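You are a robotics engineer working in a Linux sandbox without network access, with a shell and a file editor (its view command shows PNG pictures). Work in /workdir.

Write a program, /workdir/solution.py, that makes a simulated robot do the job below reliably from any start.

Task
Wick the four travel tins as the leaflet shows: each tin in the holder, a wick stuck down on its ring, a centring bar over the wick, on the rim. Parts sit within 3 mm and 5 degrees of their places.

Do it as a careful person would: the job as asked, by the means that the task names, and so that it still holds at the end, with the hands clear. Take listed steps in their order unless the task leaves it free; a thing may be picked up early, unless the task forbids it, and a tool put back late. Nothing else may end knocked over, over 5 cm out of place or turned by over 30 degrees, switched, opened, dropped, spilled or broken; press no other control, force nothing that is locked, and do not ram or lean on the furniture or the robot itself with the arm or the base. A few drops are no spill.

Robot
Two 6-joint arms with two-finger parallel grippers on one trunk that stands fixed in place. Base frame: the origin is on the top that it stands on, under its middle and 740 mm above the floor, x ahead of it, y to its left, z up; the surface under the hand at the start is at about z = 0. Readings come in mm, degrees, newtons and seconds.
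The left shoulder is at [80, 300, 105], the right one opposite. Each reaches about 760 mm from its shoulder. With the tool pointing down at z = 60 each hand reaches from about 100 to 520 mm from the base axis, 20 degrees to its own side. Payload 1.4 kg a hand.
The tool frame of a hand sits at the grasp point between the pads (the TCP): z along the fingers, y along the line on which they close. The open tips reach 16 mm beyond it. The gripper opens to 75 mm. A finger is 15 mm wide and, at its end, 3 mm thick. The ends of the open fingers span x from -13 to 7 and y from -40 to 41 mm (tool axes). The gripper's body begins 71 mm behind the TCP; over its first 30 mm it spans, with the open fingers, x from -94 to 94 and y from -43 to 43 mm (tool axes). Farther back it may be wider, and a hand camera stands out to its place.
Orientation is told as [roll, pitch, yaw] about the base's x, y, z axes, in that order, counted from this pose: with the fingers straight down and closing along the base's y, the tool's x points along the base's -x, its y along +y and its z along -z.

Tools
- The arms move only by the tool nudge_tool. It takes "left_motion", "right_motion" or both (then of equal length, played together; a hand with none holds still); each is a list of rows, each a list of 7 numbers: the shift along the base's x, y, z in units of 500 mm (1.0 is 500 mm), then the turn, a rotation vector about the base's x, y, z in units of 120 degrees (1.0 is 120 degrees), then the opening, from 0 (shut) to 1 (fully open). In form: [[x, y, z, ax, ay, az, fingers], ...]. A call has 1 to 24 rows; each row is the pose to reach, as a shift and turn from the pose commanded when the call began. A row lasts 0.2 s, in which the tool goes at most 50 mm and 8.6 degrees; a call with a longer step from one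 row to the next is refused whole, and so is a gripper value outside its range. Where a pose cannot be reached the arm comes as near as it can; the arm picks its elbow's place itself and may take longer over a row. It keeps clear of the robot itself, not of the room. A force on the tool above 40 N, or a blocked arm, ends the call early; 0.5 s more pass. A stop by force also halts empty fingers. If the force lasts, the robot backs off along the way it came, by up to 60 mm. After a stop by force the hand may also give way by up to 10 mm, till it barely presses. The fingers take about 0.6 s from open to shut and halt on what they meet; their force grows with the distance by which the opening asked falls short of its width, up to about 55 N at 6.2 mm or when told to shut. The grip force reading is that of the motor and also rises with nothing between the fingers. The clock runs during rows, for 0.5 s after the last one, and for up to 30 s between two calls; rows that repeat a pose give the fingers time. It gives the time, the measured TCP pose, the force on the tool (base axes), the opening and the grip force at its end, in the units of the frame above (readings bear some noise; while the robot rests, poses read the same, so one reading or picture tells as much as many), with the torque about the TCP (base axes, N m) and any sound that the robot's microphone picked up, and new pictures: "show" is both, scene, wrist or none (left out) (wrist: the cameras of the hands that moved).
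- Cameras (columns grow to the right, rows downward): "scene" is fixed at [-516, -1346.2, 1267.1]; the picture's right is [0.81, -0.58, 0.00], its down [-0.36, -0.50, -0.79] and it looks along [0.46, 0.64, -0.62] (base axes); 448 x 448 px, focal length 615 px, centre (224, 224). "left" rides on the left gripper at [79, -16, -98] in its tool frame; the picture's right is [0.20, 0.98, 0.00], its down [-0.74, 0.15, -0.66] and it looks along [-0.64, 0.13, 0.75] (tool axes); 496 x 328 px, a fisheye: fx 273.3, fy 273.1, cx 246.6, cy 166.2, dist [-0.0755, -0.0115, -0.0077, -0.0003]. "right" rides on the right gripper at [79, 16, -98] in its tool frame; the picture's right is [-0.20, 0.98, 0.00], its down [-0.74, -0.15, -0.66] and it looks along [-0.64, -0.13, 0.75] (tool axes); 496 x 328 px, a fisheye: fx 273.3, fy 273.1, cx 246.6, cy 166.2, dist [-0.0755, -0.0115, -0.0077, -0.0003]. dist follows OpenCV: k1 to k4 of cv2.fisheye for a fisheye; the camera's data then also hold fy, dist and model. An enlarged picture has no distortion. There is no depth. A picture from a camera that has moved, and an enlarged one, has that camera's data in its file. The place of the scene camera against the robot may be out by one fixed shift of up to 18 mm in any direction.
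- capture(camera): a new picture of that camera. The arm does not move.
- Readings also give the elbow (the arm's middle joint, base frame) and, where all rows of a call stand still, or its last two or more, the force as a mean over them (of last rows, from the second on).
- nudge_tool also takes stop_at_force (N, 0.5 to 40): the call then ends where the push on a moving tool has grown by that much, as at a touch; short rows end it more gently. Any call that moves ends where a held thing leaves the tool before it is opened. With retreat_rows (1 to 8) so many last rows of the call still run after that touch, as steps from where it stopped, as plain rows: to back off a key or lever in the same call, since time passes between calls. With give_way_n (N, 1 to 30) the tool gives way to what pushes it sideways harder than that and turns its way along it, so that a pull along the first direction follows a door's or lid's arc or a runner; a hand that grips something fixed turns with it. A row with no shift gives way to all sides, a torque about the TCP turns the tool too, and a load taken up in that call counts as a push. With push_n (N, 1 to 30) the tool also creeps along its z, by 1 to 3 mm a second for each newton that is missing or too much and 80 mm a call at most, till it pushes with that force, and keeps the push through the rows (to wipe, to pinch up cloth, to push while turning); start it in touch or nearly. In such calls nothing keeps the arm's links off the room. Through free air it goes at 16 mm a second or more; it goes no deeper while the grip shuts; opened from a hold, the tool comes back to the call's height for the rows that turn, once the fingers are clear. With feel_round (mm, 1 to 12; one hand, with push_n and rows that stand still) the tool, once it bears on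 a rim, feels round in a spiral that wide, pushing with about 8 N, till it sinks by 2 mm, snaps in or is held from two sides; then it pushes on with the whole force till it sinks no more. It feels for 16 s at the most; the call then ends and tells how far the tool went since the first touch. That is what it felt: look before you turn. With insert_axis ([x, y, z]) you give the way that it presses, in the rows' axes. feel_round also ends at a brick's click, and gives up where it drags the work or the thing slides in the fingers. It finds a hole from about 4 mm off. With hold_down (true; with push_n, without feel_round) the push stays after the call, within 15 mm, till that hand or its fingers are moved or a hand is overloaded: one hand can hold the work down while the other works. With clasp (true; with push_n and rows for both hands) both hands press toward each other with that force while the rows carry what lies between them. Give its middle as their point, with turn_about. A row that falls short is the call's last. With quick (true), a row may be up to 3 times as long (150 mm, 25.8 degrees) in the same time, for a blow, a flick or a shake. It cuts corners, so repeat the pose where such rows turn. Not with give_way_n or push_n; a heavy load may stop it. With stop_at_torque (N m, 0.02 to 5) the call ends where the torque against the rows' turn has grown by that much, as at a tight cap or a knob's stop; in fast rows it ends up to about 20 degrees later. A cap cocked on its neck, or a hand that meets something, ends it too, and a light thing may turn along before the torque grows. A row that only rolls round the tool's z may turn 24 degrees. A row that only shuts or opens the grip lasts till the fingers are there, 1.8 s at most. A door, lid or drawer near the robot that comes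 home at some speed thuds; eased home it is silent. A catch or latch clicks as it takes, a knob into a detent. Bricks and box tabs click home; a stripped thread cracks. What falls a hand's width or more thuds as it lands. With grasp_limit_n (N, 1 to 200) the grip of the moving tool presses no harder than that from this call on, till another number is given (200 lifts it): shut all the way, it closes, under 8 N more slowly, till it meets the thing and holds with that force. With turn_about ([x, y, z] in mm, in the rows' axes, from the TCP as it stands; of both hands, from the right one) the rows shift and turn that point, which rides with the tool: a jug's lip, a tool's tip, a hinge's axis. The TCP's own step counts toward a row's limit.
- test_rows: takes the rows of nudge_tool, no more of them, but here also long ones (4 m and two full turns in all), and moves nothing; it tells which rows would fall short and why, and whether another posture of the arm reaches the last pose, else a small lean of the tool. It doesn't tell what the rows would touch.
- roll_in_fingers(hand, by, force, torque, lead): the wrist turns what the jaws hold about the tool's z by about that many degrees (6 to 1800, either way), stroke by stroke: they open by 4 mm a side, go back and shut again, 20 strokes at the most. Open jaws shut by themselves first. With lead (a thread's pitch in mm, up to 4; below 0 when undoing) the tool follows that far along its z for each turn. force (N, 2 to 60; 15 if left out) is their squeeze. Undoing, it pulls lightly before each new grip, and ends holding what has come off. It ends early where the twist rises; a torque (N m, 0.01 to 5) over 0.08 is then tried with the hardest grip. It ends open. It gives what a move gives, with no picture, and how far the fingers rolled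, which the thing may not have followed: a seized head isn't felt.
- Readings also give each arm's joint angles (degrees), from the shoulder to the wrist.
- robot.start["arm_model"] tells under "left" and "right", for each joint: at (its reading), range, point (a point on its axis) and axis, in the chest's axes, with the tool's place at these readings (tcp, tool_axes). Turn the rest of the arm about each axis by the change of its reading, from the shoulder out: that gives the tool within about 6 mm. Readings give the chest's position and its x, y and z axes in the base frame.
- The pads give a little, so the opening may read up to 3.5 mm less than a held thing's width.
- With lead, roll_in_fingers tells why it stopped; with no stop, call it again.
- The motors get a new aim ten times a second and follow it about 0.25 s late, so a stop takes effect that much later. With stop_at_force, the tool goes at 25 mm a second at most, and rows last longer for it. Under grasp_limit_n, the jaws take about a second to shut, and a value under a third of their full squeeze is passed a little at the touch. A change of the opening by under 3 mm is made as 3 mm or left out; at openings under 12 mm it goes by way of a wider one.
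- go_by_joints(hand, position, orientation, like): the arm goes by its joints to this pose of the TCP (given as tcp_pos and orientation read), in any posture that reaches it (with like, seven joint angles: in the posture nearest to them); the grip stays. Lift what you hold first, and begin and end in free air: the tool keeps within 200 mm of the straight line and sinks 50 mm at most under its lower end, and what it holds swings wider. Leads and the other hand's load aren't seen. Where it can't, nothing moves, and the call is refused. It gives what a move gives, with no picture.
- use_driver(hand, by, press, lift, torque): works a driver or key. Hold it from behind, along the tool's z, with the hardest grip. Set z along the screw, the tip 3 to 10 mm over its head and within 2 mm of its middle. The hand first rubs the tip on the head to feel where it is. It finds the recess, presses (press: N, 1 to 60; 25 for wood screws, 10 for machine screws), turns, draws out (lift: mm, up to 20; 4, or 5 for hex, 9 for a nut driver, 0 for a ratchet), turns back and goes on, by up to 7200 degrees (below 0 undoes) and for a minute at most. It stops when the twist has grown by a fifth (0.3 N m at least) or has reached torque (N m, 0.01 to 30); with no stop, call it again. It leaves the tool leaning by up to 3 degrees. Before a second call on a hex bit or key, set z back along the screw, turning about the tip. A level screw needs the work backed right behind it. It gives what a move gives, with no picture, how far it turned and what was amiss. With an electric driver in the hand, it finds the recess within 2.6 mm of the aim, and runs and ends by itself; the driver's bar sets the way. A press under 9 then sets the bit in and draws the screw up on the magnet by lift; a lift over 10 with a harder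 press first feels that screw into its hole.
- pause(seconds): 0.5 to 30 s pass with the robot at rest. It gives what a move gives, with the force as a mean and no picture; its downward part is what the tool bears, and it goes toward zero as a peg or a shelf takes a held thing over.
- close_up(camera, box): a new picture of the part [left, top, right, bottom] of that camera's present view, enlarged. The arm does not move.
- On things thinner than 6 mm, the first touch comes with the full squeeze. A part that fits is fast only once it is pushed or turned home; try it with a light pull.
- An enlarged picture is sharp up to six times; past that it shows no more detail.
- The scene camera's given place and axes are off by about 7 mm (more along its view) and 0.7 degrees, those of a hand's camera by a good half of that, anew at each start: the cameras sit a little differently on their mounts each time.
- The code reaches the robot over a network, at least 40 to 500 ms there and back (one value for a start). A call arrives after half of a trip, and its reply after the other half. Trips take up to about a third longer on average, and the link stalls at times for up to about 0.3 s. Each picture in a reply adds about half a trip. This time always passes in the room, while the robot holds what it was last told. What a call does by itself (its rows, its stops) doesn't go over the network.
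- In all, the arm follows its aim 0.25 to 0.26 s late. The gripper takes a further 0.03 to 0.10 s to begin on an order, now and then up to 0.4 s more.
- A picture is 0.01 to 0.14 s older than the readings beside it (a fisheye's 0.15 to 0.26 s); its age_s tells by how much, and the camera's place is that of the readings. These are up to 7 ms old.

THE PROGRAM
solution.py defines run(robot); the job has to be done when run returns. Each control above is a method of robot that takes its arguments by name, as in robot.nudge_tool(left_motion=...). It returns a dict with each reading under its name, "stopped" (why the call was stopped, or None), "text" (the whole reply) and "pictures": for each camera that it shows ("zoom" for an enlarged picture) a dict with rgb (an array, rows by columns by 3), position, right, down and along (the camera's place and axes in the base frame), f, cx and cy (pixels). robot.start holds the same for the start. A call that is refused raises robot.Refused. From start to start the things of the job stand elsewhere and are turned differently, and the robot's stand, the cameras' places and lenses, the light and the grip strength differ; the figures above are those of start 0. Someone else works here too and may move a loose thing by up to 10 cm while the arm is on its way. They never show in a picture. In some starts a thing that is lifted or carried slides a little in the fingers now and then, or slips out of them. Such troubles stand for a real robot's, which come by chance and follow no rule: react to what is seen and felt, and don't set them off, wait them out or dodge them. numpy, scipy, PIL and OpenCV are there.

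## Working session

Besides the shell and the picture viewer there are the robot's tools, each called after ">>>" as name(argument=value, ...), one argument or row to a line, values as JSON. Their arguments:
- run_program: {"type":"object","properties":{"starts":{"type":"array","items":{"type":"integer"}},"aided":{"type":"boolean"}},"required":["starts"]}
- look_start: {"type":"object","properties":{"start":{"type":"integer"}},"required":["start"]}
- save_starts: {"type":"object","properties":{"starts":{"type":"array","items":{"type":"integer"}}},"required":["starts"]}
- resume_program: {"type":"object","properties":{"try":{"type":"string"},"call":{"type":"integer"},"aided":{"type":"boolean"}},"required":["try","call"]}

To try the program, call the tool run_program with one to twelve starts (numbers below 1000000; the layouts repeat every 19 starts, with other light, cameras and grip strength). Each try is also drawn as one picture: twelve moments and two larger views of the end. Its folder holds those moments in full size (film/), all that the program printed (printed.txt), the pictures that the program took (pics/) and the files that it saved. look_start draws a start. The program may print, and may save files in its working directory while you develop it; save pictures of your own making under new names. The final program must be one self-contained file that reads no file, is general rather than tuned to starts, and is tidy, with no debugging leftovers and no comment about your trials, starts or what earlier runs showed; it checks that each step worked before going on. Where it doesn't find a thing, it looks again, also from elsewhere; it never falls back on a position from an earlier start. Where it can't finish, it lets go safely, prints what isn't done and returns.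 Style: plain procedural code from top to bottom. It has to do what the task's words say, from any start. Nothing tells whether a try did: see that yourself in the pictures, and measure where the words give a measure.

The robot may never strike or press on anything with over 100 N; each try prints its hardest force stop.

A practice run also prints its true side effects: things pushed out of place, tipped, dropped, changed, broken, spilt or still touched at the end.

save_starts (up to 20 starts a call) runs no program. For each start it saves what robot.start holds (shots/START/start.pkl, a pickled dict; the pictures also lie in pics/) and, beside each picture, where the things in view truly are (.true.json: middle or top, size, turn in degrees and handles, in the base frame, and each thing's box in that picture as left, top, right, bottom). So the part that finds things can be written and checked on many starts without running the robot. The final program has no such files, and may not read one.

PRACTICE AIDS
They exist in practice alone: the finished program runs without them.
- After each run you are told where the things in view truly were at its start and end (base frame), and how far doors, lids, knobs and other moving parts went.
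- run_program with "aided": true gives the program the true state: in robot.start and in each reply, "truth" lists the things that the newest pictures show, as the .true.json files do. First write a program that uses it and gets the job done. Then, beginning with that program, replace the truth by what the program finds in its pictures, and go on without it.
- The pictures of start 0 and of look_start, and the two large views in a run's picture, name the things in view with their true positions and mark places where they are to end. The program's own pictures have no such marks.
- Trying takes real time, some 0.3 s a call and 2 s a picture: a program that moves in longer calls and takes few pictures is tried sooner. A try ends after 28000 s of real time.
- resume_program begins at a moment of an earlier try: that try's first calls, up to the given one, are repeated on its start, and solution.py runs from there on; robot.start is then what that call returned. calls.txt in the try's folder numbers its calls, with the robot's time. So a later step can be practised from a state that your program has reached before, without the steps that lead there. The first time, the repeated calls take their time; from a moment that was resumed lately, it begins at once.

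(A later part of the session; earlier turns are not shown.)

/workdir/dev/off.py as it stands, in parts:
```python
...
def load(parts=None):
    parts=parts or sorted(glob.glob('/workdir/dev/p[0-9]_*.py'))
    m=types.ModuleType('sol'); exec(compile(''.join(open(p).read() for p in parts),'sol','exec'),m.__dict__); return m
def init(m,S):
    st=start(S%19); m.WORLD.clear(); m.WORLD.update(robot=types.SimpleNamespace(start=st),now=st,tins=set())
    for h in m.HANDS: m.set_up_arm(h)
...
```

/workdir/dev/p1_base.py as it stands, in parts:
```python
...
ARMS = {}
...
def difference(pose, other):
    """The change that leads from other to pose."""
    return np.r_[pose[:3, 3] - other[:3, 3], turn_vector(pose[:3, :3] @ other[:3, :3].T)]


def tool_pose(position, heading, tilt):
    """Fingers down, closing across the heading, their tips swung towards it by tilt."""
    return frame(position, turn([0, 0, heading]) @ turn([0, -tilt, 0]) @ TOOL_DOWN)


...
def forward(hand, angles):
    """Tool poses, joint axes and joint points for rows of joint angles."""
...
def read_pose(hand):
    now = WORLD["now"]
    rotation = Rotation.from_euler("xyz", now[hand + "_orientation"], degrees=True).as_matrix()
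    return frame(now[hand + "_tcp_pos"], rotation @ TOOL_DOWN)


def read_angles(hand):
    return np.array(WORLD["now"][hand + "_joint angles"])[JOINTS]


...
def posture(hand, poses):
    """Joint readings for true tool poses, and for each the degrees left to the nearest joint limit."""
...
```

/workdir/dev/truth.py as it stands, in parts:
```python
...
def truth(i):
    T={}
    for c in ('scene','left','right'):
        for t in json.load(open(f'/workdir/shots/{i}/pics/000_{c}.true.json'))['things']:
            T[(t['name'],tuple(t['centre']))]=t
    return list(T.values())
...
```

```bash
cd /workdir; cat dev/p4_measure.py dev/dbg.py dev/x0.py dev/x1.py dev/off.py dev/truth.py dev/mont.py dev/c2.py dev/c5.py
```

```text
# ---------------------------------------------------------------- measuring things closely

def tin_edges(eye):
    """The edges of a tin that an eye at this place of the tin's frame sees."""
    edges = [circle([0, 0, RIM_Z], RIM_R, 96, RIM_EDGE)]
    for ring in (circle([0, 0, TIN_FLOOR], RING_OUT, 32, DARK_EDGE), circle([0, 0, TIN_FLOOR], RING_IN, 32, LIGHT_EDGE)):
        at_rim = ring[0] + (eye - ring[0]) * (TIN_HEIGHT - TIN_FLOOR) / (eye[2] - TIN_FLOOR)
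        edges.append(only(ring, np.hypot(*at_rim.T[:2]) < TIN_RADIUS - 2))
    return edges


def flank_edges(eye, radius, low, high, count):
    """The two sides of an upright rod."""
    side = radius * unit(np.cross([0, 0, 1], eye))
    return [line(sign * side + [0, 0, low], sign * side + [0, 0, high], count, ANY_EDGE) for sign in (-1, 1)]


def tip_edge(eye):
    """The rounded end of a wick."""
    centre = np.array([0, 0, WICK_LENGTH - WICK_R])
    side = unit(np.cross([0, 0, 1], eye - centre))
    up = np.cross(unit(eye - centre), side)
    angle = np.linspace(-0.8, 0.8, 7)[:, None]
    return centre + WICK_R * (up * np.cos(angle) + side * np.sin(angle)), side * np.cos(angle) - up * np.sin(angle), ANY_EDGE


def wick_edges(eye):
    tab = circle([0, 0, TAB_TOP], TAB_RADIUS, 64, ANY_EDGE)
    facing = unit(tab[0][:, :2]) @ unit(eye[:2])
    return [only(tab, (facing < 0.5) & (facing > -0.95)), tip_edge(eye), *flank_edges(eye, WICK_R, 10, WICK_LENGTH - 4, 24)]


def bar_edges(eye):
    edges = [circle([0, 0, BAR_HEIGHT], HUB_RADIUS, 32, ANY_EDGE), circle([0, 0, BAR_HEIGHT], HOLE_R, 12, ANY_EDGE)]
    outline = rectangle(BAR_HALF, ARM_W, ARM_TOP, 1.4, ANY_EDGE)
    lips = rectangle(BAR_HALF, ARM_W, 0, 1.4, ANY_EDGE)[1::2]
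    outline += [lip for lip in lips if (eye[0] - lip[0][0, 0]) * lip[0][0, 0] > 15 * BAR_HALF]
    for edge in outline:
        points = edge[0]
        way = unit(eye[:2] - points[:, :2])
        along = -(points[:, :2] * way).sum(1)
        beside = np.linalg.norm(points[:, :2] + way * along[:, None], axis=1)
        rise = (eye[2] - ARM_TOP) / np.linalg.norm(eye[:2] - points[:, :2], axis=1)
        behind_hub = (along > 0) & (beside < HUB_RADIUS + 1) & ((along - HUB_RADIUS) * rise < BAR_HEIGHT - ARM_TOP + 1)
        edges.append(only(edge, (abs(points[:, 0]) > HUB_RADIUS + 1) & ~behind_hub))
    return edges


RING_OUT, RING_IN = 10.0, 8.8
RIM_Z, RIM_R, WICK_R, HOLE_R, BAR_HALF, ARM_W, ARM_TOP = 37.6, 29.0, 1.5, 2.3, 35.5, 7.0, 9.0


def measure(view, edges_of, guess, sizes, bodies=(), tries=1):
    """A thing's pose in a view, from a guess and the doubt in it (mm, degrees), and the share of its edges found."""
    to_camera = inverse(view["camera"])
    hidden = hand_mask(view) | outline_mask(view, bodies)
    scale = view["f"] / np.linalg.norm(apply(to_camera, guess[:3, 3]))
    reaches = [max(3, round(scale * reach)) for reach in (3, 2, 1.4, 1, 0.7, 0.5, 0.5)]
    starts = np.random.default_rng(0).normal(size=(tries, 6)) * sizes
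    starts[0] = 0
    fits = []
    for start in starts:
        edges = edges_of(apply(inverse(nudged(guess, start)), view["camera"][:3, 3]))
        fits.append(fit_shape(view, edges, lambda change: to_camera @ nudged(guess, change), np.diag(np.square(sizes)), reaches, hidden, start))
    change, _, agree, share = max(fits, key=lambda fit: fit[2])
    return nudged(guess, change), share if agree >= 30 else 0

import pickle as _pk
_LOG=[]
_call=call
def call(name, **a):
    r=_call(name, **a)
    _LOG.append((name,a,{k:v for k,v in r.items() if k not in('pictures','arm_model')}))
    return r
_VIEWS=[]
_as_view=as_view
def as_view(hand,picture):
    v=_as_view(hand,picture); v['opening']=WORLD['now'][hand+'_opening']; v['n']=len(_LOG)
    _VIEWS.append(dict({k:x for k,x in v.items() if k!='image'},mount=ARMS[hand]['mount'].copy()))
    return v
def _save(): _pk.dump(dict(log=_LOG,views=_VIEWS,arms={h:{k:v for k,v in a.items() if k!='views'} for h,a in ARMS.items()},world={k:v for k,v in WORLD.items() if k not in('robot','now')}),open('log.pkl','wb'))
def say(tag,h):
    r=WORLD['now']; T=true_pose(h)
    print(len(_LOG),tag,'t',r['clock'],'true',T[:3,3].round(1),'F',r[h+'_wrist_force'],'op',r[h+'_opening'],r[h+'_finger_force'],(r['stopped'] or '')[:16],[l for l in r['text'].split('\n') if not l.startswith(('left_','right_','chest','clock','stop')) and 'joints allow' not in l])
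np.set_printoptions(suppress=True,linewidth=200,precision=2)

def learn_from(view, fit):
    spread = np.linalg.inv(fit["information"] + 1e-4 * np.eye(6))
    raw = spread @ (fit["information"] + np.linalg.inv(fit["prior"])) @ fit["change"]
    ARMS[view["hand"]]["views"].append({"angles": view["angles"], "read": view["read"], "camera": nudged(view["camera"], raw), "spread": spread})
    calibrate(view["hand"])

def things(h, name=None):
    r = call("capture", camera="scene")
    return [(t['name'][-4:], t['centre'], t['yaw'], t['tilt']) for t in r['truth'] if name is None or name in t['name']]

def quick_cal(h, poses):
    V=[]
    for p in poses:
        move(h, tool_pose(*p)); V.append(look(h))
    find_fingertips(h, V); calibrate(h)
    rng=np.random.default_rng(0)
    for i,v in enumerate(V):
        v['camera']=model_cameras(h,[v],ARMS[h]['errors'])[0]
        if i<2: f=max([sight_holder(v,reaches=(24,16,10,6,4,3,2),start=np.r_[0,0,0,rng.normal(size=3)*3*(k>0)]) for k in range(6)],key=lambda f:f['agree'])
        else: f=sight_holder(v)
        print('cal',f['change'],round(f['share'],2))
        if f['share']>.6: learn_from(v,f)
    print(ARMS[h]['errors'], 'tips' in ARMS[h])

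def begin(robot):
    WORLD.update(robot=robot, now=robot.start, tins=set())
    for h in HANDS: set_up_arm(h)

def preset(h):
    ARMS[h]['errors']=np.array([-0.21,0.88,-0.68,2.49,-2.28,4.64,0.02,-0.01,0.42,9.03,-7.21,0.34,-0.08,-0.08,-0.21,-2.44,-0.27,-0.72,-0.06,-0.13,0.17])
    ARMS[h]['mount']=camera_mount(h,ARMS[h]['errors'])
def near(name,p):
    r = call("capture", camera="scene")
    T=[t for t in r['truth'] if name in t['name']]
    if not T: return None
    t=min(T,key=lambda t:np.hypot(t['centre'][0]-p[0],t['centre'][1]-p[1])); return t['centre'],t['yaw'],t['tilt'],t['foot_top_z']

def swing(hand, goal):
    a, b = read_angles(hand), posture(hand, goal)[0][0]
    count = 1
    while True:
        poses = forward(hand, np.linspace(a, b, count + 1))[0]
        steps = np.array([difference(p, q) for p, q in zip(poses[1:], poses)])
        if np.linalg.norm(steps[:, :3], axis=1).max() < 40 and np.linalg.norm(steps[:, 3:], axis=1).max() < 7.5: break
        count += 1
    return follow(hand, poses[1:])

def around(hand, radial, angle, z, turned, tilt):
    side = 1 if hand == 'right' else -1
    a = np.radians(angle * side)
    return tool_pose([*(ARMS[hand]['base'] + radial * np.array([np.cos(a), np.sin(a)])), z], side * (angle + turned), tilt)

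def run(robot):
    begin(robot)
    try:
        for h in HANDS: move(h, around(h, 240, -20, 180, 0, 5))
        for h in HANDS:
            for p in [(230,-45,170,85,0),(200,-70,170,0,2),(200,-35,170,0,2),(200,0,170,0,2),(200,30,170,0,2),(210,55,170,15,2),(230,45,170,-85,0)]+[(330,a,210,0,18) for a in (60,35,10,-15,-40,-65)]:
                g=around(h,*p); r=swing(h,g); look(h)
                d=difference(true_pose(h),g)
                if np.abs(d).max()>4: print(h,p,d,posture(h,g)[1]); say('',h)
            swing(h,around(h, 240, -60, 180, 0, 5))
    finally: _save()
"""offline helpers"""
import sys,pickle,types,glob,time,numpy as np,cv2
from truth import start,truth
from mont import mont
from scipy.ndimage import gaussian_filter
def load(parts=None):
    parts=parts or sorted(glob.glob('/workdir/dev/p[0-9]_*.py'))
    m=types.ModuleType('sol'); exec(compile(''.join(open(p).read() for p in parts),'sol','exec'),m.__dict__); return m
def init(m,S):
    st=start(S%19); m.WORLD.clear(); m.WORLD.update(robot=types.SimpleNamespace(start=st),now=st,tins=set())
    for h in m.HANDS: m.set_up_arm(h)
def views(path):
    D=pickle.load(open(path+'/log.pkl','rb'))
    for v in D['views']: v['image']=gaussian_filter(v['rgb'].astype(np.float32),(.6,.6,0)); v.pop('classes',None)
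    return D
def dots(m,view,P,im=None,sc=1.5,col=(255,0,255)):
    if im is None: im=cv2.resize(view['rgb'][:,:,::-1],None,fx=sc,fy=sc,interpolation=cv2.INTER_CUBIC)
    for q in m.project(view,P):
        if np.all(np.abs(q)<3000): cv2.circle(im,(int((q[0]*sc-.5)*16),int((q[1]*sc-.5)*16)),14,col,-1,cv2.LINE_AA,4)
    return im
PAL=np.array([[60,130,40],[200,200,200],[60,170,210],[0,0,0],[0,0,0]],np.float32)
def paint(sh): return np.clip(sh[...,:5]@PAL+(1-sh[...,5:])*[90,0,60],0,255).astype(np.uint8)
np.set_printoptions(suppress=True,linewidth=200,precision=2)
import json,pickle,numpy as np
def truth(i):
    T={}
    for c in ('scene','left','right'):
        for t in json.load(open(f'/workdir/shots/{i}/pics/000_{c}.true.json'))['things']:
            T[(t['name'],tuple(t['centre']))]=t
    return list(T.values())
def start(i): return pickle.load(open(f'/workdir/shots/{i}/start.pkl','rb'))
if __name__=='__main__':
  for i in range(19):
    T=truth(i); g=lambda n:[(int(t['centre'][0]),int(t['centre'][1])) for t in T if t['name']==n]
    print(i,'cart',g('lid carton'),'leaf',g('leaflet'),'plate',g('wick plate'),[t['yaw'] for t in T if t['name']=='wick plate'],'\n    tins',g('travel tin'),'bars',g('centring bar'))
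import cv2,numpy as np,glob,sys
def mont(ims,cols,out='/workdir/pics/z.png',size=None):
    if size: ims=[cv2.resize(i,size,interpolation=cv2.INTER_AREA) for i in ims]
    H=max(i.shape[0] for i in ims); W=max(i.shape[1] for i in ims)
    ims=[cv2.copyMakeBorder(i,0,H-i.shape[0],0,W-i.shape[1],cv2.BORDER_CONSTANT) for i in ims]
    while len(ims)%cols: ims.append(ims[0]*0)
    cv2.imwrite(out,np.vstack([np.hstack(ims[r:r+cols]) for r in range(0,len(ims),cols)]))
if __name__=='__main__':
    fs=sorted(glob.glob(sys.argv[1])); cols=int(sys.argv[2])
    if len(sys.argv)>3: fs=eval('fs['+sys.argv[3]+']')
    ims=[]
    for f in fs:
        i=cv2.imread(f); cv2.putText(i,f.split('/')[-1][:-4],(3,14),0,0.5,(0,255,255),1); ims.append(i)
    mont(ims,cols)
from off import *
m=load(); ims=[]
for S in (1,8,10,12,13,15,17,6):
    init(m,S); V=views(f'../runs/012_start{S}')['views']; t0=time.time()
    for h in m.HANDS:
        W=[v for v in V if v['hand']==h]; m.find_fingertips(h,W); m.calibrate(h); m.learn_table_colour(h,W)
        for v in W: m.update_camera(v)
    H=m.spot_holder(V); m.WORLD['holder']=H[0][1]@m.frame((0,0,0),m.turn([0,0,-90]))
    print(S,[(round(s,2),p[:2,3],round(m.bearing(p[:,0]))) for s,p in H],['tips' in m.ARMS[h] for h in m.HANDS])
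    pts=m.apply(m.WORLD['holder'],np.vstack([e[0] for e in m.holder_edges()]))
    for h in m.HANDS:
        W=[v for v in V if v['hand']==h]
        def shown(v):
            q=m.project(v,pts); ok=m.in_picture(v,q)&(m.sample(m.colour_classes(v)[...,5],q)>0); return (ok*(300/np.linalg.norm(pts-v['camera'][:3,3],axis=1))).sum()
        W.sort(key=shown,reverse=True)
        print('  ',h,''.join('+' if m.sight_holder(v) is not None else '-' for v in W if shown(v)>30),end='')
        for v in W: m.update_camera(v)
    print();T=truth(S); hc={1:(320,-75),10:(220,125),13:(320,-275)}.get(S,(320,-175))
    G=m.frame([*hc,0])@m.inverse(m.WORLD['holder'])
    if G[0,0]<0: G=m.frame([*hc,0],m.turn([0,0,180]))@m.inverse(m.WORLD['holder'])
    for name,f in (('tin',m.spot_tins),('bar',m.spot_bars),('plate',m.spot_plate),('tabbed',m.spot_wicks)):
        P=np.array([t['centre'][:2] for t in T if name in t['name']]); o=[]
        for s,p in f(V):
            q=(G@p)[:2,3]; d=np.linalg.norm(P-q,axis=1).min(); o.append(f'{s:.2f}:{d:.0f}' if d<25 else f'{s:.2f}:{q.round()}')
        print('  ',name,' '.join(o))
    ims.append(paint(m.top_view(V,10)[1])[::-1,::-1].copy())
mont(ims,2)
from c4 import *
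m.WORLD['holder']=F([320,-175,0]); m.WORLD['tins']={3}
def resid(v,edges,p,reach=4):
    out=[]; T=m.inverse(v['camera'])@p; hid=m.hand_mask(v)
    for e in edges:
        if not len(e[0]): out.append(np.nan); continue
        P=m.apply(T,e[0]); t,o,f,vis=m.find_edges(v,P,e[1]@T[:3,:3].T,[e[2]]*len(P),reach,hid)
        d=((t-m.pixels(v,P))*o).sum(1)*P[:,2]/v['f']; out.append(np.median(d[f]) if f.sum()>3 else np.nan)
    return np.array(out)
for v in (B[5],B[7],B[8],C[2],C[3],C[-1]):
    g=v['camera']; hid=m.hand_mask(v)|m.outline_mask(v,[m.cylinder([320,-40],30,16,44)])
    ch,inf,ag,sh=m.fit_shape(v,m.holder_edges(),lambda c:m.inverse(m.nudged(g,c))@m.WORLD['holder'],np.diag([2,2,2,.3,.3,.3])**2,(10,6,4,3,2),hid)
    v['camera']=m.nudged(g,ch); sd=np.sqrt(np.diag(np.linalg.inv(inf+np.eye(6)*1e-3)))
    p,s=go(v,m.tin_edges,F([320,-40,6]),L,draw=False)
    print(ch,ag,round(sh,2),'tin',p[:3,3],round(s,2),resid(v,m.tin_edges(m.apply(m.inverse(p),v['camera'][:3,3])),p))
for v,g in ((A[0],[213,-37,0]),(A[1],[213,-37,0])):
    p,s=go(v,m.tin_edges,F(g),L,draw=False); print(p[:3,3],m.difference(p,F(g))[3:],s,resid(v,m.tin_edges(m.apply(m.inverse(p),v['camera'][:3,3])),p))
for v,g in ((B[0],[446,-116,6]),(B[1],[446,-116,6]),(B[2],[446,-116,6]),(B[8],[321,-40,10])):
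    p,s=go(v,m.wick_edges,F(g),L,draw=False); print('wick',p[:3,3],m.difference(p,F(g))[3:],s,resid(v,m.wick_edges(m.apply(m.inverse(p),v['camera'][:3,3])),p))
for v,g in ((B[9],[349,-421,0]),(B[10],[349,-421,0]),(B[11],[349,-421,0]),(C[0],[349,-421,0]),(C[1],[349,-421,0]),(C[2],[318,-60,110]),(C[3],[320,-40,101]),(C[-2],[319,-40,38]),(C[-1],[319,-40,38])):
    p,s=go(v,m.bar_edges,F(g),L,tries=6,draw=False); print('bar',p[:3,3],m.difference(p,F(g))[3:],round(s,2),resid(v,m.bar_edges(m.apply(m.inverse(p),v['camera'][:3,3])),p))
```

```bash
cd /workdir; cat dev/c4.py; cd dev; python3 truth.py; python3 - <<'E'
from truth import *
for t in truth(0): print({k:v for k,v in t.items() if k!='box'})
E
python3 c2.py
```

```text
from off import *
m=load(); ims=[]
def prep(run):
    D=views('../runs/'+run); init(m,4); m.ARMS['right']['mount']=D['views'][-1]['mount']
    return [v for v in D['views'] if v.get('model')!='fisheye']
def go(v,f,g,sz,tries=1,draw=True):
    p,sh=m.measure(v,f,g,sz,tries=tries); d=m.difference(p,g)
    if draw:
        print(f.__name__,p[:3,3],d[3:],round(sh,2))
        ims.append(dots(m,v,m.apply(p,np.vstack([e[0] for e in f(m.apply(m.inverse(p),v['camera'][:3,3]))])),sc=1))
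    return p,sh
A=prep('008_start4'); B=prep('009_start4'); C=prep('010_start4')
F=m.frame; L=[4,4,4,4,4,4]
if __name__=='__main__':
  go(A[0],m.tin_edges,F([213,-37,0]),L); go(A[1],m.tin_edges,F([213,-37,0]),L); go(A[2],m.tin_edges,F([320,-41,23]),L); go(B[5],m.tin_edges,F([320,-40,6]),L)
  go(B[1],m.wick_edges,F([446,-116,6]),L); go(B[4],m.wick_edges,F([446,-116,52]),L); go(B[5],m.wick_edges,F([320,-39,49]),L); go(B[6],m.wick_edges,F([319,-41,13]),L)
  go(B[9],m.bar_edges,F([349,-421,0]),L); go(B[10],m.bar_edges,F([349,-421,0]),L); go(C[2],m.bar_edges,F([318,-60,110]),L); go(C[-1],m.bar_edges,F([319,-40,38]),L)
  mont(ims,4)
0 cart [(630, -655)] leaf [(585, -175)] plate [(438, -166)] [-88.0] 
    tins [(214, 223), (413, 194), (340, 74), (149, -71)] bars [(459, -623), (238, -425), (336, -545), (397, -415)]
1 cart [(630, -555)] leaf [(619, -75)] plate [(456, -55)] [-98.0] 
    tins [(203, -156), (443, 111), (218, 61), (402, 245)] bars [(419, -464), (446, -230), (217, -370), (360, -341)]
2 cart [(630, -655)] leaf [(619, -175)] plate [(463, -174)] [-85.0] 
    tins [(142, -25), (443, 40), (362, 157), (534, 152)] bars [(439, -406), (458, -318), (415, -572)]
3 cart [(630, -655)] leaf [(619, -175)] plate [(445, -179)] [-107.0] 
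    tins [(349, 197), (126, -88), (327, 79), (243, 105)] bars [(454, -626), (465, -442), (225, -546), (310, -598)]
4 cart [(630, -655)] leaf [(619, -175)] plate [(445, -188)] [-87.0] 
    tins [(325, 254), (471, 48), (337, 78), (213, -37)] bars [(349, -421), (538, -472), (475, -449), (352, -519)]
5 cart [(630, -655)] leaf [(619, -175)] plate [(461, -103)] [-81.0] 
    tins [(507, 197), (427, 106), (314, 166), (212, -8)] bars [(356, -536), (421, -677), (281, -639), (440, -403)]
6 cart [(630, -655)] leaf [(619, -175)] plate [(457, -183)] [-97.0] 
    tins [(336, 178), (557, 160), (452, 1), (204, -19)] bars [(352, -635), (251, -643), (337, -465), (508, -525)]
7 cart [(630, -655)] leaf [(619, -175)] plate [(463, -167)] [-91.0] 
    tins [(197, -82), (407, 151), (415, 50), (410, 261)] bars [(487, -450), (351, -430), (405, -531), (171, -208)]
8 cart [(630, -655)] leaf [(612, -156)] plate [(459, -215)] [-89.0] 
    tins [(137, -59), (378, 87), (507, 210), (233, 81)] bars [(445, -412), (399, -277), (283, -423), (184, -526)]
9 cart [(630, -655)] leaf [(611, -181)] plate [(439, -164)] [-82.0] 
    tins [(183, -130), (174, 213), (204, 68), (313, 210)] bars [(271, -563), (423, -490), (437, -362), (178, -268)]
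10 cart [(530, -355)] leaf [(519, 125)] plate [(370, 57)] [-87.0] 
    tins [(143, 488), (3, 136), (345, 293), (288, 498)] bars [(111, 111), (344, -223), (295, 165), (356, -131)]
11 cart [(630, -655)] leaf [(619, -175)] plate [(451, -127)] [-101.0] 
    tins [(136, 73), (557, 113), (360, 175), (240, 57)] bars [(339, -458), (222, -436), (434, -312), (364, -579)]
12 cart [(630, -655)] leaf [(618, -194)] plate [(431, -251)] [-99.0] 
    tins [(165, -90), (277, 123), (427, 67), (288, 242)] bars [(244, -482), (331, -552), (213, -211), (557, -468)]
13 cart [] leaf [(616, -291)] plate [(456, -326)] [-93.0] 
    tins [(180, -175), (202, -76), (224, 132), (434, 95)] bars [(467, -485), (311, -577), (113, -445), (240, -691)]
14 cart [(630, -655)] leaf [(613, -192)] plate [(434, -160)] [-102.0] 
    tins [(525, 177), (347, 184), (134, -54), (446, 17)] bars [(206, -150), (493, -484), (234, -417), (300, -577)]
15 cart [(630, -655)] leaf [(615, -183)] plate [(464, -124)] [-89.0] 
    tins [(179, 20), (289, 97), (311, 247), (450, 47)] bars [(404, -396), (173, -269), (515, -536), (361, -476)]
16 cart [(630, -655)] leaf [(601, -60)] plate [(419, -96)] [-90.0] 
    tins [(203, -185), (349, 119), (240, 214), (326, 264)] bars [(431, -298), (377, -505), (277, -669), (500, -537)]
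17 cart [(630, -655)] leaf [(602, -147)] plate [(438, -113)] [-86.0] 
    tins [(293, 99), (211, 222), (185, -76), (409, 134)] bars [(377, -505), (442, -580), (612, -412), (383, -378)]
18 cart [(630, -655)] leaf [(615, -177)] plate [(447, -275)] [-100.0] 
    tins [(309, 90), (205, -92), (130, 64), (439, 89)] bars [(515, -545), (403, -567), (204, -187), (580, -454)]
{'name': 'travel tin', 'centre': [214.0, 223.0, 19.0], 'size': [58.0, 58.0, 38.0], 'yaw': -63.0, 'tilt': 0, 'foot_top_z': [0.0, 38.0]}
{'name': 'tabbed wick', 'centre': [441.0, -93.0, 51.0], 'size': [15.0, 15.0, 90.0], 'yaw': 92.0, 'tilt': 0, 'foot_top_z': [6.0, 96.0]}
{'name': 'centring bar', 'centre': [459.0, -623.0, 11.0], 'size': [71.0, 18.0, 22.0], 'yaw': 170.0, 'tilt': 0, 'foot_top_z': [0.0, 22.0]}
{'name': 'travel tin', 'centre': [413.0, 194.0, 19.0], 'size': [58.0, 58.0, 38.0], 'yaw': -127.0, 'tilt': 0, 'foot_top_z': [0.0, 38.0]}
{'name': 'tabbed wick', 'centre': [442.0, -141.0, 51.0], 'size': [15.0, 15.0, 90.0], 'yaw': 92.0, 'tilt': 0, 'foot_top_z': [6.0, 96.0]}
{'name': 'centring bar', 'centre': [238.0, -425.0, 11.0], 'size': [71.0, 18.0, 22.0], 'yaw': 106.0, 'tilt': 0, 'foot_top_z': [0.0, 22.0]}
{'name': 'travel tin', 'centre': [340.0, 74.0, 19.0], 'size': [58.0, 58.0, 38.0], 'yaw': -80.0, 'tilt': 0, 'foot_top_z': [0.0, 38.0]}
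{'name': 'tabbed wick', 'centre': [444.0, -189.0, 51.0], 'size': [15.0, 15.0, 90.0], 'yaw': 92.0, 'tilt': 0, 'foot_top_z': [6.0, 96.0]}
{'name': 'centring bar', 'centre': [336.0, -545.0, 11.0], 'size': [71.0, 18.0, 22.0], 'yaw': 11.0, 'tilt': 0, 'foot_top_z': [0.0, 22.0]}
{'name': 'travel tin', 'centre': [149.0, -71.0, 19.0], 'size': [58.0, 58.0, 38.0], 'yaw': 65.0, 'tilt': 0, 'foot_top_z': [0.0, 38.0]}
{'name': 'tabbed wick', 'centre': [445.0, -237.0, 51.0], 'size': [15.0, 15.0, 90.0], 'yaw': 92.0, 'tilt': 0, 'foot_top_z': [6.0, 96.0]}
{'name': 'centring bar', 'centre': [397.0, -415.0, 11.0], 'size': [71.0, 18.0, 22.0], 'yaw': -85.0, 'tilt': 0, 'foot_top_z': [0.0, 22.0]}
{'name': 'wick plate', 'centre': [438.0, -166.0, 3.0], 'size': [200.0, 60.0, 6.0], 'yaw': -88.0, 'tilt': 0, 'foot_top_z': [0.0, 6.0]}
{'name': 'leaflet', 'centre': [585.0, -175.0, 133.0], 'size': [420.0, 193.0, 265.0], 'yaw': -90.0, 'tilt': 0, 'foot_top_z': [0.0, 265.0]}
{'name': 'wick spool', 'centre': [630.0, 325.0, 40.0], 'size': [80.0, 80.0, 80.0], 'yaw': 90.0, 'tilt': 0, 'foot_top_z': [0.0, 80.0]}
{'name': 'lid carton', 'centre': [630.0, -655.0, 40.0], 'size': [180.0, 120.0, 80.0], 'yaw': -97.0, 'tilt': 0, 'foot_top_z': [0.0, 80.0]}
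1 [(0.78, array([305., -75.]), 88)] [True, True]
   left +++++++   right ++++++-
   tin 0.97:1 0.93:0 0.92:1 0.82:3
   bar 0.78:2 0.74:1 0.74:6 0.70:2 0.43:[ 332. -326.] 0.42:25 0.41:[ 383. -358.]
   plate 0.88:2 0.55:[ 590. -555.] 0.51:[ -95. -549.] 0.51:[ -96. -289.] 0.51:[ 301. -181.] 0.50:[301.  33.] 0.48:[661. 452.] 0.48:[ 544. -202.] 0.46:[535. 114.] 0.45:[729. 266.]
   tabbed 1.09:[ 89. 662.] 0.93:1 0.91:[  1. 663.] 0.89:[ 346. -225.] 0.85:[119. 663.] 0.85:[ 351. -123.] 0.83:[351. -29.] 0.82:[350.  61.] 0.76:1 0.75:[ 349. -199.] 0.73:2 0.73:[-39. 662.]
8 [(0.82, array([ 315., -180.]), 88)] [True, True]
   left +++++++   right ++++++++
   tin 0.99:1 0.98:0 0.96:3 0.96:2
   bar 0.75:1 0.72:7 0.71:2 0.68:2 0.41:24 0.36:[ 258. -441.] 0.36:[ 394. -246.]
   plate 0.87:3 0.53:[ 584. -652.] 0.53:[ 175. -816.] 0.52:[ 301. -278.] 0.52:[ 343. -815.] 0.51:[301. -70.] 0.51:[ -95. -518.] 0.51:[ -97. -308.] 0.49:[ -94. -672.] 0.49:[536. -25.] 0.49:[ 493. -811.] 0.49:[659. 345.]
   tabbed 0.97:[-49. 563.] 0.95:3 0.93:2 0.90:1 0.88:[ 81. 563.] 0.88:[ -7. 564.] 0.87:2 0.78:[119. 562.] 0.77:[ 344. -328.] 0.76:[ 350. -136.] 0.75:[ 351. -222.] 0.72:[350. -40.]
10 [(0.83, array([215., 125.]), 90)] [True, True]
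   left ++-+++   right +++++-
   tin 0.98:3 0.98:2 0.94:1 0.89:2
   bar 0.76:1 0.74:3 0.67:3 0.62:1 0.39:[291. 194.] 0.38:[297. 134.] 0.37:[ 323. -198.] 0.36:[ 359. -246.]
   plate 0.89:1 0.53:[ 487. -350.] 0.52:[201.  18.] 0.51:[201. 230.] 0.48:[447. 256.] 0.43:[533. 644.] 0.41:[511. -64.] 0.41:[ -35. -522.]
   tabbed 0.85:1 0.80:1 0.77:1 0.72:1 0.65:[237.  54.] 0.63:[247. 270.] 0.56:[247. 168.] 0.54:[205.  16.] 0.54:[221. 142.] 0.53:[229. -42.] 0.52:[541. 132.] 0.50:[207.  54.]
12 [(0.74, array([ 300., -170.]), 90), (0.5, array([ 180., -785.]), 2)] [True, True]
   left ++++--   right ++++++++
   tin 0.99:1 0.98:1 0.97:1 0.97:1
   bar 0.73:7 0.72:2 0.69:1 0.67:1 0.44:24 0.42:[ 526. -447.] 0.37:[ 336. -521.]
   plate 0.92:1 0.53:[ 588. -653.] 0.52:[ 168. -821.] 0.52:[-96. 273.] 0.52:[300. -69.] 0.52:[ 318. -819.] 0.51:[ -94. -279.] 0.50:[ 468. -815.] 0.50:[ -96. -565.] 0.48:[542. -67.] 0.47:[728. 167.] 0.46:[300. 183.]
   tabbed 1.09:1 1.00:1 1.00:[-48. 567.] 0.99:2 0.99:1 0.95:[ -6. 567.] 0.88:[ 350. -137.] 0.84:[ 346. -237.] 0.82:[ 346. -327.] 0.81:[ 74. 567.] 0.80:[118. 567.] 0.76:[ 350. -211.]
13 [(0.82, array([ 310., -270.]), 90), (0.52, array([-100., -365.]), 88)] [True, True]
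   left +++++   right +++++++++-
   tin 0.99:2 0.98:2 0.98:2 0.96:3
   bar 0.68:2 0.68:4 0.63:1 0.62:2
   plate 0.92:2 0.54:[ 588. -745.] 0.52:[ 300. -171.] 0.52:[ 300. -381.] 0.51:[ -96. -299.] 0.50:[ -96. -457.] 0.50:[ -96. -735.] 0.49:[ 540. -167.] 0.46:[-98. 247.] 0.46:[732.  63.] 0.45:[670. 239.] 0.44:[ 544. -445.]
   tabbed 0.95:1 0.94:1 0.89:2 0.87:[ 344. -339.] 0.87:[ 340. -433.] 0.83:[ 350. -237.] 0.82:[252. 825.] 0.82:[ 350. -143.] 0.81:1 0.75:[ 350. -313.] 0.73:[250. 751.] 0.62:[142. 459.]
15 [(0.7, array([ 310., -170.]), 88)] [True, True]
   left ++++-++   right ++++++++
   tin 0.98:2 0.98:0 0.97:1 0.91:2
   bar 0.75:1 0.74:2 0.71:2 0.68:4 0.41:[ 427. -379.] 0.38:[ 384. -457.] 0.38:[ 374. -409.] 0.36:[ 335. -493.]
   plate 0.91:2 0.52:[ 228. -819.] 0.52:[ 300. -280.] 0.51:[ 589. -652.] 0.51:[300. -70.] 0.51:[ 378. -817.] 0.51:[ -93. -442.] 0.50:[  78. -820.] 0.50:[ -92. -287.] 0.50:[ -94. -638.] 0.49:[663. 315.] 0.48:[ 541. -307.]
   tabbed 1.07:1 1.05:2 1.01:3 0.96:1 0.96:[ 349. -140.] 0.94:[-48. 569.] 0.90:[ 344. -238.] 0.90:[ 349. -320.] 0.82:[ 92. 569.] 0.80:[695. 561.] 0.78:[ 345. -202.] 0.76:[349. -42.]
17 [(0.9, array([ 310., -175.]), 90), (0.52, array([ 180., -805.]), 2), (0.5, array([310.,  25.]), 90)] [True, True]
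   left ++++--   right ++++++++
   tin 0.98:1 0.97:1 0.97:1 0.97:1
   bar 0.73:3 0.71:3 0.69:4 0.65:9 0.38:[ 368. -472.] 0.38:[ 382. -532.] 0.36:23 0.36:[ 402. -356.]
   plate 0.93:2 0.55:[ 588. -652.] 0.53:[ 308. -818.] 0.52:[ 136. -820.] 0.52:[ 300. -278.] 0.51:[ 458. -816.] 0.50:[-98. 274.] 0.49:[ -96. -556.] 0.49:[ 526. -268.] 0.49:[ -96. -264.] 0.48:[298. -52.] 0.47:[676. 316.]
   tabbed 1.14:2 1.12:1 1.10:1 1.09:[-50. 566.] 1.07:1 1.05:[ -6. 566.] 0.93:[ 350. -136.] 0.92:[350. -42.] 0.90:[ 350. -212.] 0.89:[ 350. -318.] 0.85:[ 346. -238.] 0.75:[ 72. 566.]
6 [(0.88, array([ 320., -180.]), 88)] [True, True]
   left +++++++   right ++++++++
   tin 0.99:0 0.98:3 0.97:0 0.83:2
   bar 0.61:4 0.59:7 0.58:8 0.52:3
   plate 0.95:3 0.53:[ 587. -650.] 0.52:[ 204. -821.] 0.52:[ 354. -818.] 0.52:[ 302. -278.] 0.52:[300. -70.] 0.51:[  46. -823.] 0.50:[653. 315.] 0.49:[ -96. -628.] 0.49:[ -98. -426.] 0.48:[ 545. -305.] 0.46:[ 504. -815.]
   tabbed 0.88:1 0.86:0 0.85:[ 84. 565.] 0.85:[-48. 565.] 0.82:[ 347. -324.] 0.81:2 0.80:[ 351. -132.] 0.78:[ 346. -236.] 0.78:[351. -40.] 0.77:[118. 566.] 0.76:[ -4. 566.] 0.74:2
```

View /workdir/start0/pics/000_scene.png

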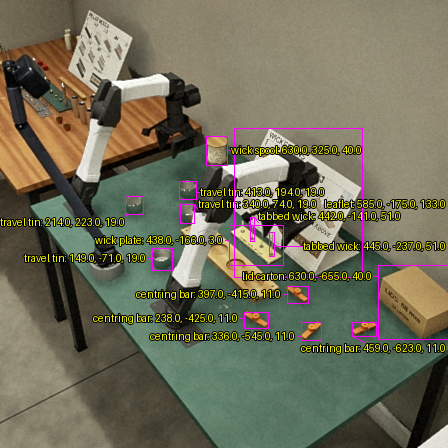

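```bash
cd /workdir/dev; python3 - <<'E'
from off import *
m=load(); init(m,0)
print(m.ARMS['right']['range'], m.ARMS['right']['axes'], m.ARMS['right']['points'])
P=np.array([m.tool_pose([300+i,-200,50],10,10) for i in range(432)])
t=time.time(); m.posture('right',P); print(time.time()-t)
print(np.abs(m.difference(m.forward('right',m.read_angles('right'))[0][0],m.read_pose('right'))))
D=pickle.load(open('../runs/012_start1/log.pkl','rb'))
print(D['log'][-1][2]['clock'],len(D['log']))
print(max(np.abs(m.difference(m.forward(v['hand'],v['angles'])[0][0],v['read'])).max() for v in D['views']))
print(D['log'][5][2]['text'])
E
cat ../runs/010_start4/printed.txt | cut -c1-260 | tail -22
```

```text
[[-148.  173.]
 [ -88.  118.]
 [   2.  175.]
 [ -88.   88.]
 [   2.  178.]
 [-118.  118.]] [[ 0.  0.  1.]
 [-0.  1.  0.]
 [-0.  1.  0.]
 [-0.  1.  0.]
 [-1. -0.  0.]
 [-0.  0. -1.]] [[  60.2 -300.1   64. ]
 [  80.2 -300.   104.9]
 [ 191.6 -299.6  344.3]
 [ 442.4 -298.7  371. ]
 [ 481.9 -298.5  297. ]
 [ 442.4 -298.6  261.7]]
0.03917717933654785
[0.13 0.25 0.21 0.   0.1  0.  ]
62.3 60
0.8036524115341876
clock: 9.7
left_tcp_pos: [130.5, 489.3, 171.4]
left_orientation: [0.0, -2.8, 70.0]
left_wrist_force: [0.0, -0.5, -0.8]
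left_ft_torque: [-0.04, 0.0, 0.0]
left_opening: 75.0
left_finger_force: 0.0
left_joint angles: [-69.7, -7.3, 0.0, 100.4, 84.2, 90.0, 0.3]
left_elbow: [54.9, 287.0, 367.0]
right_tcp_pos: [290.6, -382.6, 183.8]
right_orientation: [-0.3, -5.9, -20.2]
right_wrist_force: [0.8, -0.8, -0.4]
right_ft_torque: [-0.02, 0.01, -0.01]
right_opening: 75.0
right_finger_force: 0.0
right_joint angles: [-19.6, -0.3, 0.0, 90.7, 83.7, 90.4, 0.6]
right_elbow: [78.1, -305.9, 369.1]
left joints allow a turn about the tool's z of: [130.0, -120.0]
chest position: [0.2, -0.0, 105.0]
chest axes: [[1.0, 0.0, 0.0], [0.0, 1.0, 0.0], [0.0, 0.0, 1.0]]
81 over (2, 0) t 80.2 true [321.8 -39.2 124.3] F [0.2, -1.0, -1.1] op 17.0 27.8  []
([321.0, -39.0, 113.0], 180.0, 0, [102.0, 123.0]) ([320.0, -40.0, 55.0], 88.0, 0, [10.0, 100.0])
84 down t 83.1 true [321.4 -39.3  90.5] F [0.9, 2.2, 1.0] op 17.0 28.1  []
([320.0, -40.0, 78.0], 180.0, 1, [67.0, 89.0]) ([320.0, -40.0, 55.0], 88.0, 0, [10.0, 100.0]) ([319.0, -41.0, 25.0], -79.0, 0, [6.0, 44.0])
91 over (0, 3) t 87.5 true [319.3 -35.5 124.3] F [0.0, -0.7, -0.4] op 17.0 27.7  []
([319.0, -36.0, 112.0], 179.0, 1, [101.0, 123.0]) ([320.0, -40.0, 55.0], 88.0, 0, [10.0, 100.0])
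94 down t 90.4 true [319.1 -35.6  92.1] F [0.7, 0.6, 0.0] op 17.0 28.0  []
([319.0, -37.0, 80.0], 180.0, 0, [69.0, 91.0]) ([320.0, -38.0, 55.0], 88.0, 2, [10.0, 100.0]) ([319.0, -41.0, 25.0], -79.0, 0, [6.0, 44.0])
101 over (-4, 0) t 94.5 true [315.8 -38.4 123.9] F [-0.4, -0.8, -0.2] op 17.0 28.1  []
([316.0, -39.0, 112.0], 180.0, 0, [101.0, 123.0]) ([320.0, -40.0, 55.0], 88.0, 0, [10.0, 100.0])
104 down t 97.2 true [315.6 -39.8  91.7] F [0.4, 0.7, 0.9] op 17.0 28.6  []
([315.0, -41.0, 80.0], 179.0, 0, [69.0, 91.0]) ([318.0, -40.0, 55.0], 88.0, 3, [10.0, 101.0]) ([319.0, -41.0, 25.0], -79.0, 0, [6.0, 44.0])
111 over (0, -5) t 101.7 true [319.7 -42.8 124.5] F [-0.8, -0.6, -0.5] op 17.0 28.0  []
([318.0, -42.0, 113.0], 180.0, 0, [102.0, 124.0]) ([320.0, -40.0, 55.0], 88.0, 0, [10.0, 100.0])
114 down t 104.6 true [318.8 -44.6  92.9] F [-0.5, 0.0, 0.0] op 17.0 28.2  []
([318.0, -45.0, 81.0], 180.0, 1, [70.0, 92.0]) ([320.0, -42.0, 55.0], 88.0, 4, [10.0, 101.0]) ([319.0, -41.0, 25.0], -79.0, 0, [6.0, 44.0])
121 over (6, 0) t 108.7 true [325.7 -38.7 124.2] F [-1.0, -0.5, -1.0] op 17.0 28.0  []
([325.0, -39.0, 112.0], 179.0, 0, [101.0, 123.0]) ([320.0, -40.0, 55.0], 88.0, 0, [10.0, 100.0])
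124 down t 111.6 true [325.9 -40.1  92.2] F [-0.2, 1.3, 1.2] op 17.0 27.7  []
([325.0, -41.0, 80.0], 180.0, 1, [69.0, 91.0]) ([322.0, -40.0, 55.0], 88.0, 2, [10.0, 101.0]) ([319.0, -41.0, 25.0], -79.0, 0, [6.0, 44.0])
131 seated t 118.6 true [320.2 -39.4  59.9] F [0.3, -1.3, -0.6] op 17.0 28.3 stopped in row 1 []
([319.0, -40.0, 48.0], 179.0, 0, [38.0, 59.0]) ([320.0, -40.0, 55.0], 88.0, 0, [10.0, 100.0]) ([319.0, -40.0, 25.0], -79.0, 0, [6.0, 44.0])
```

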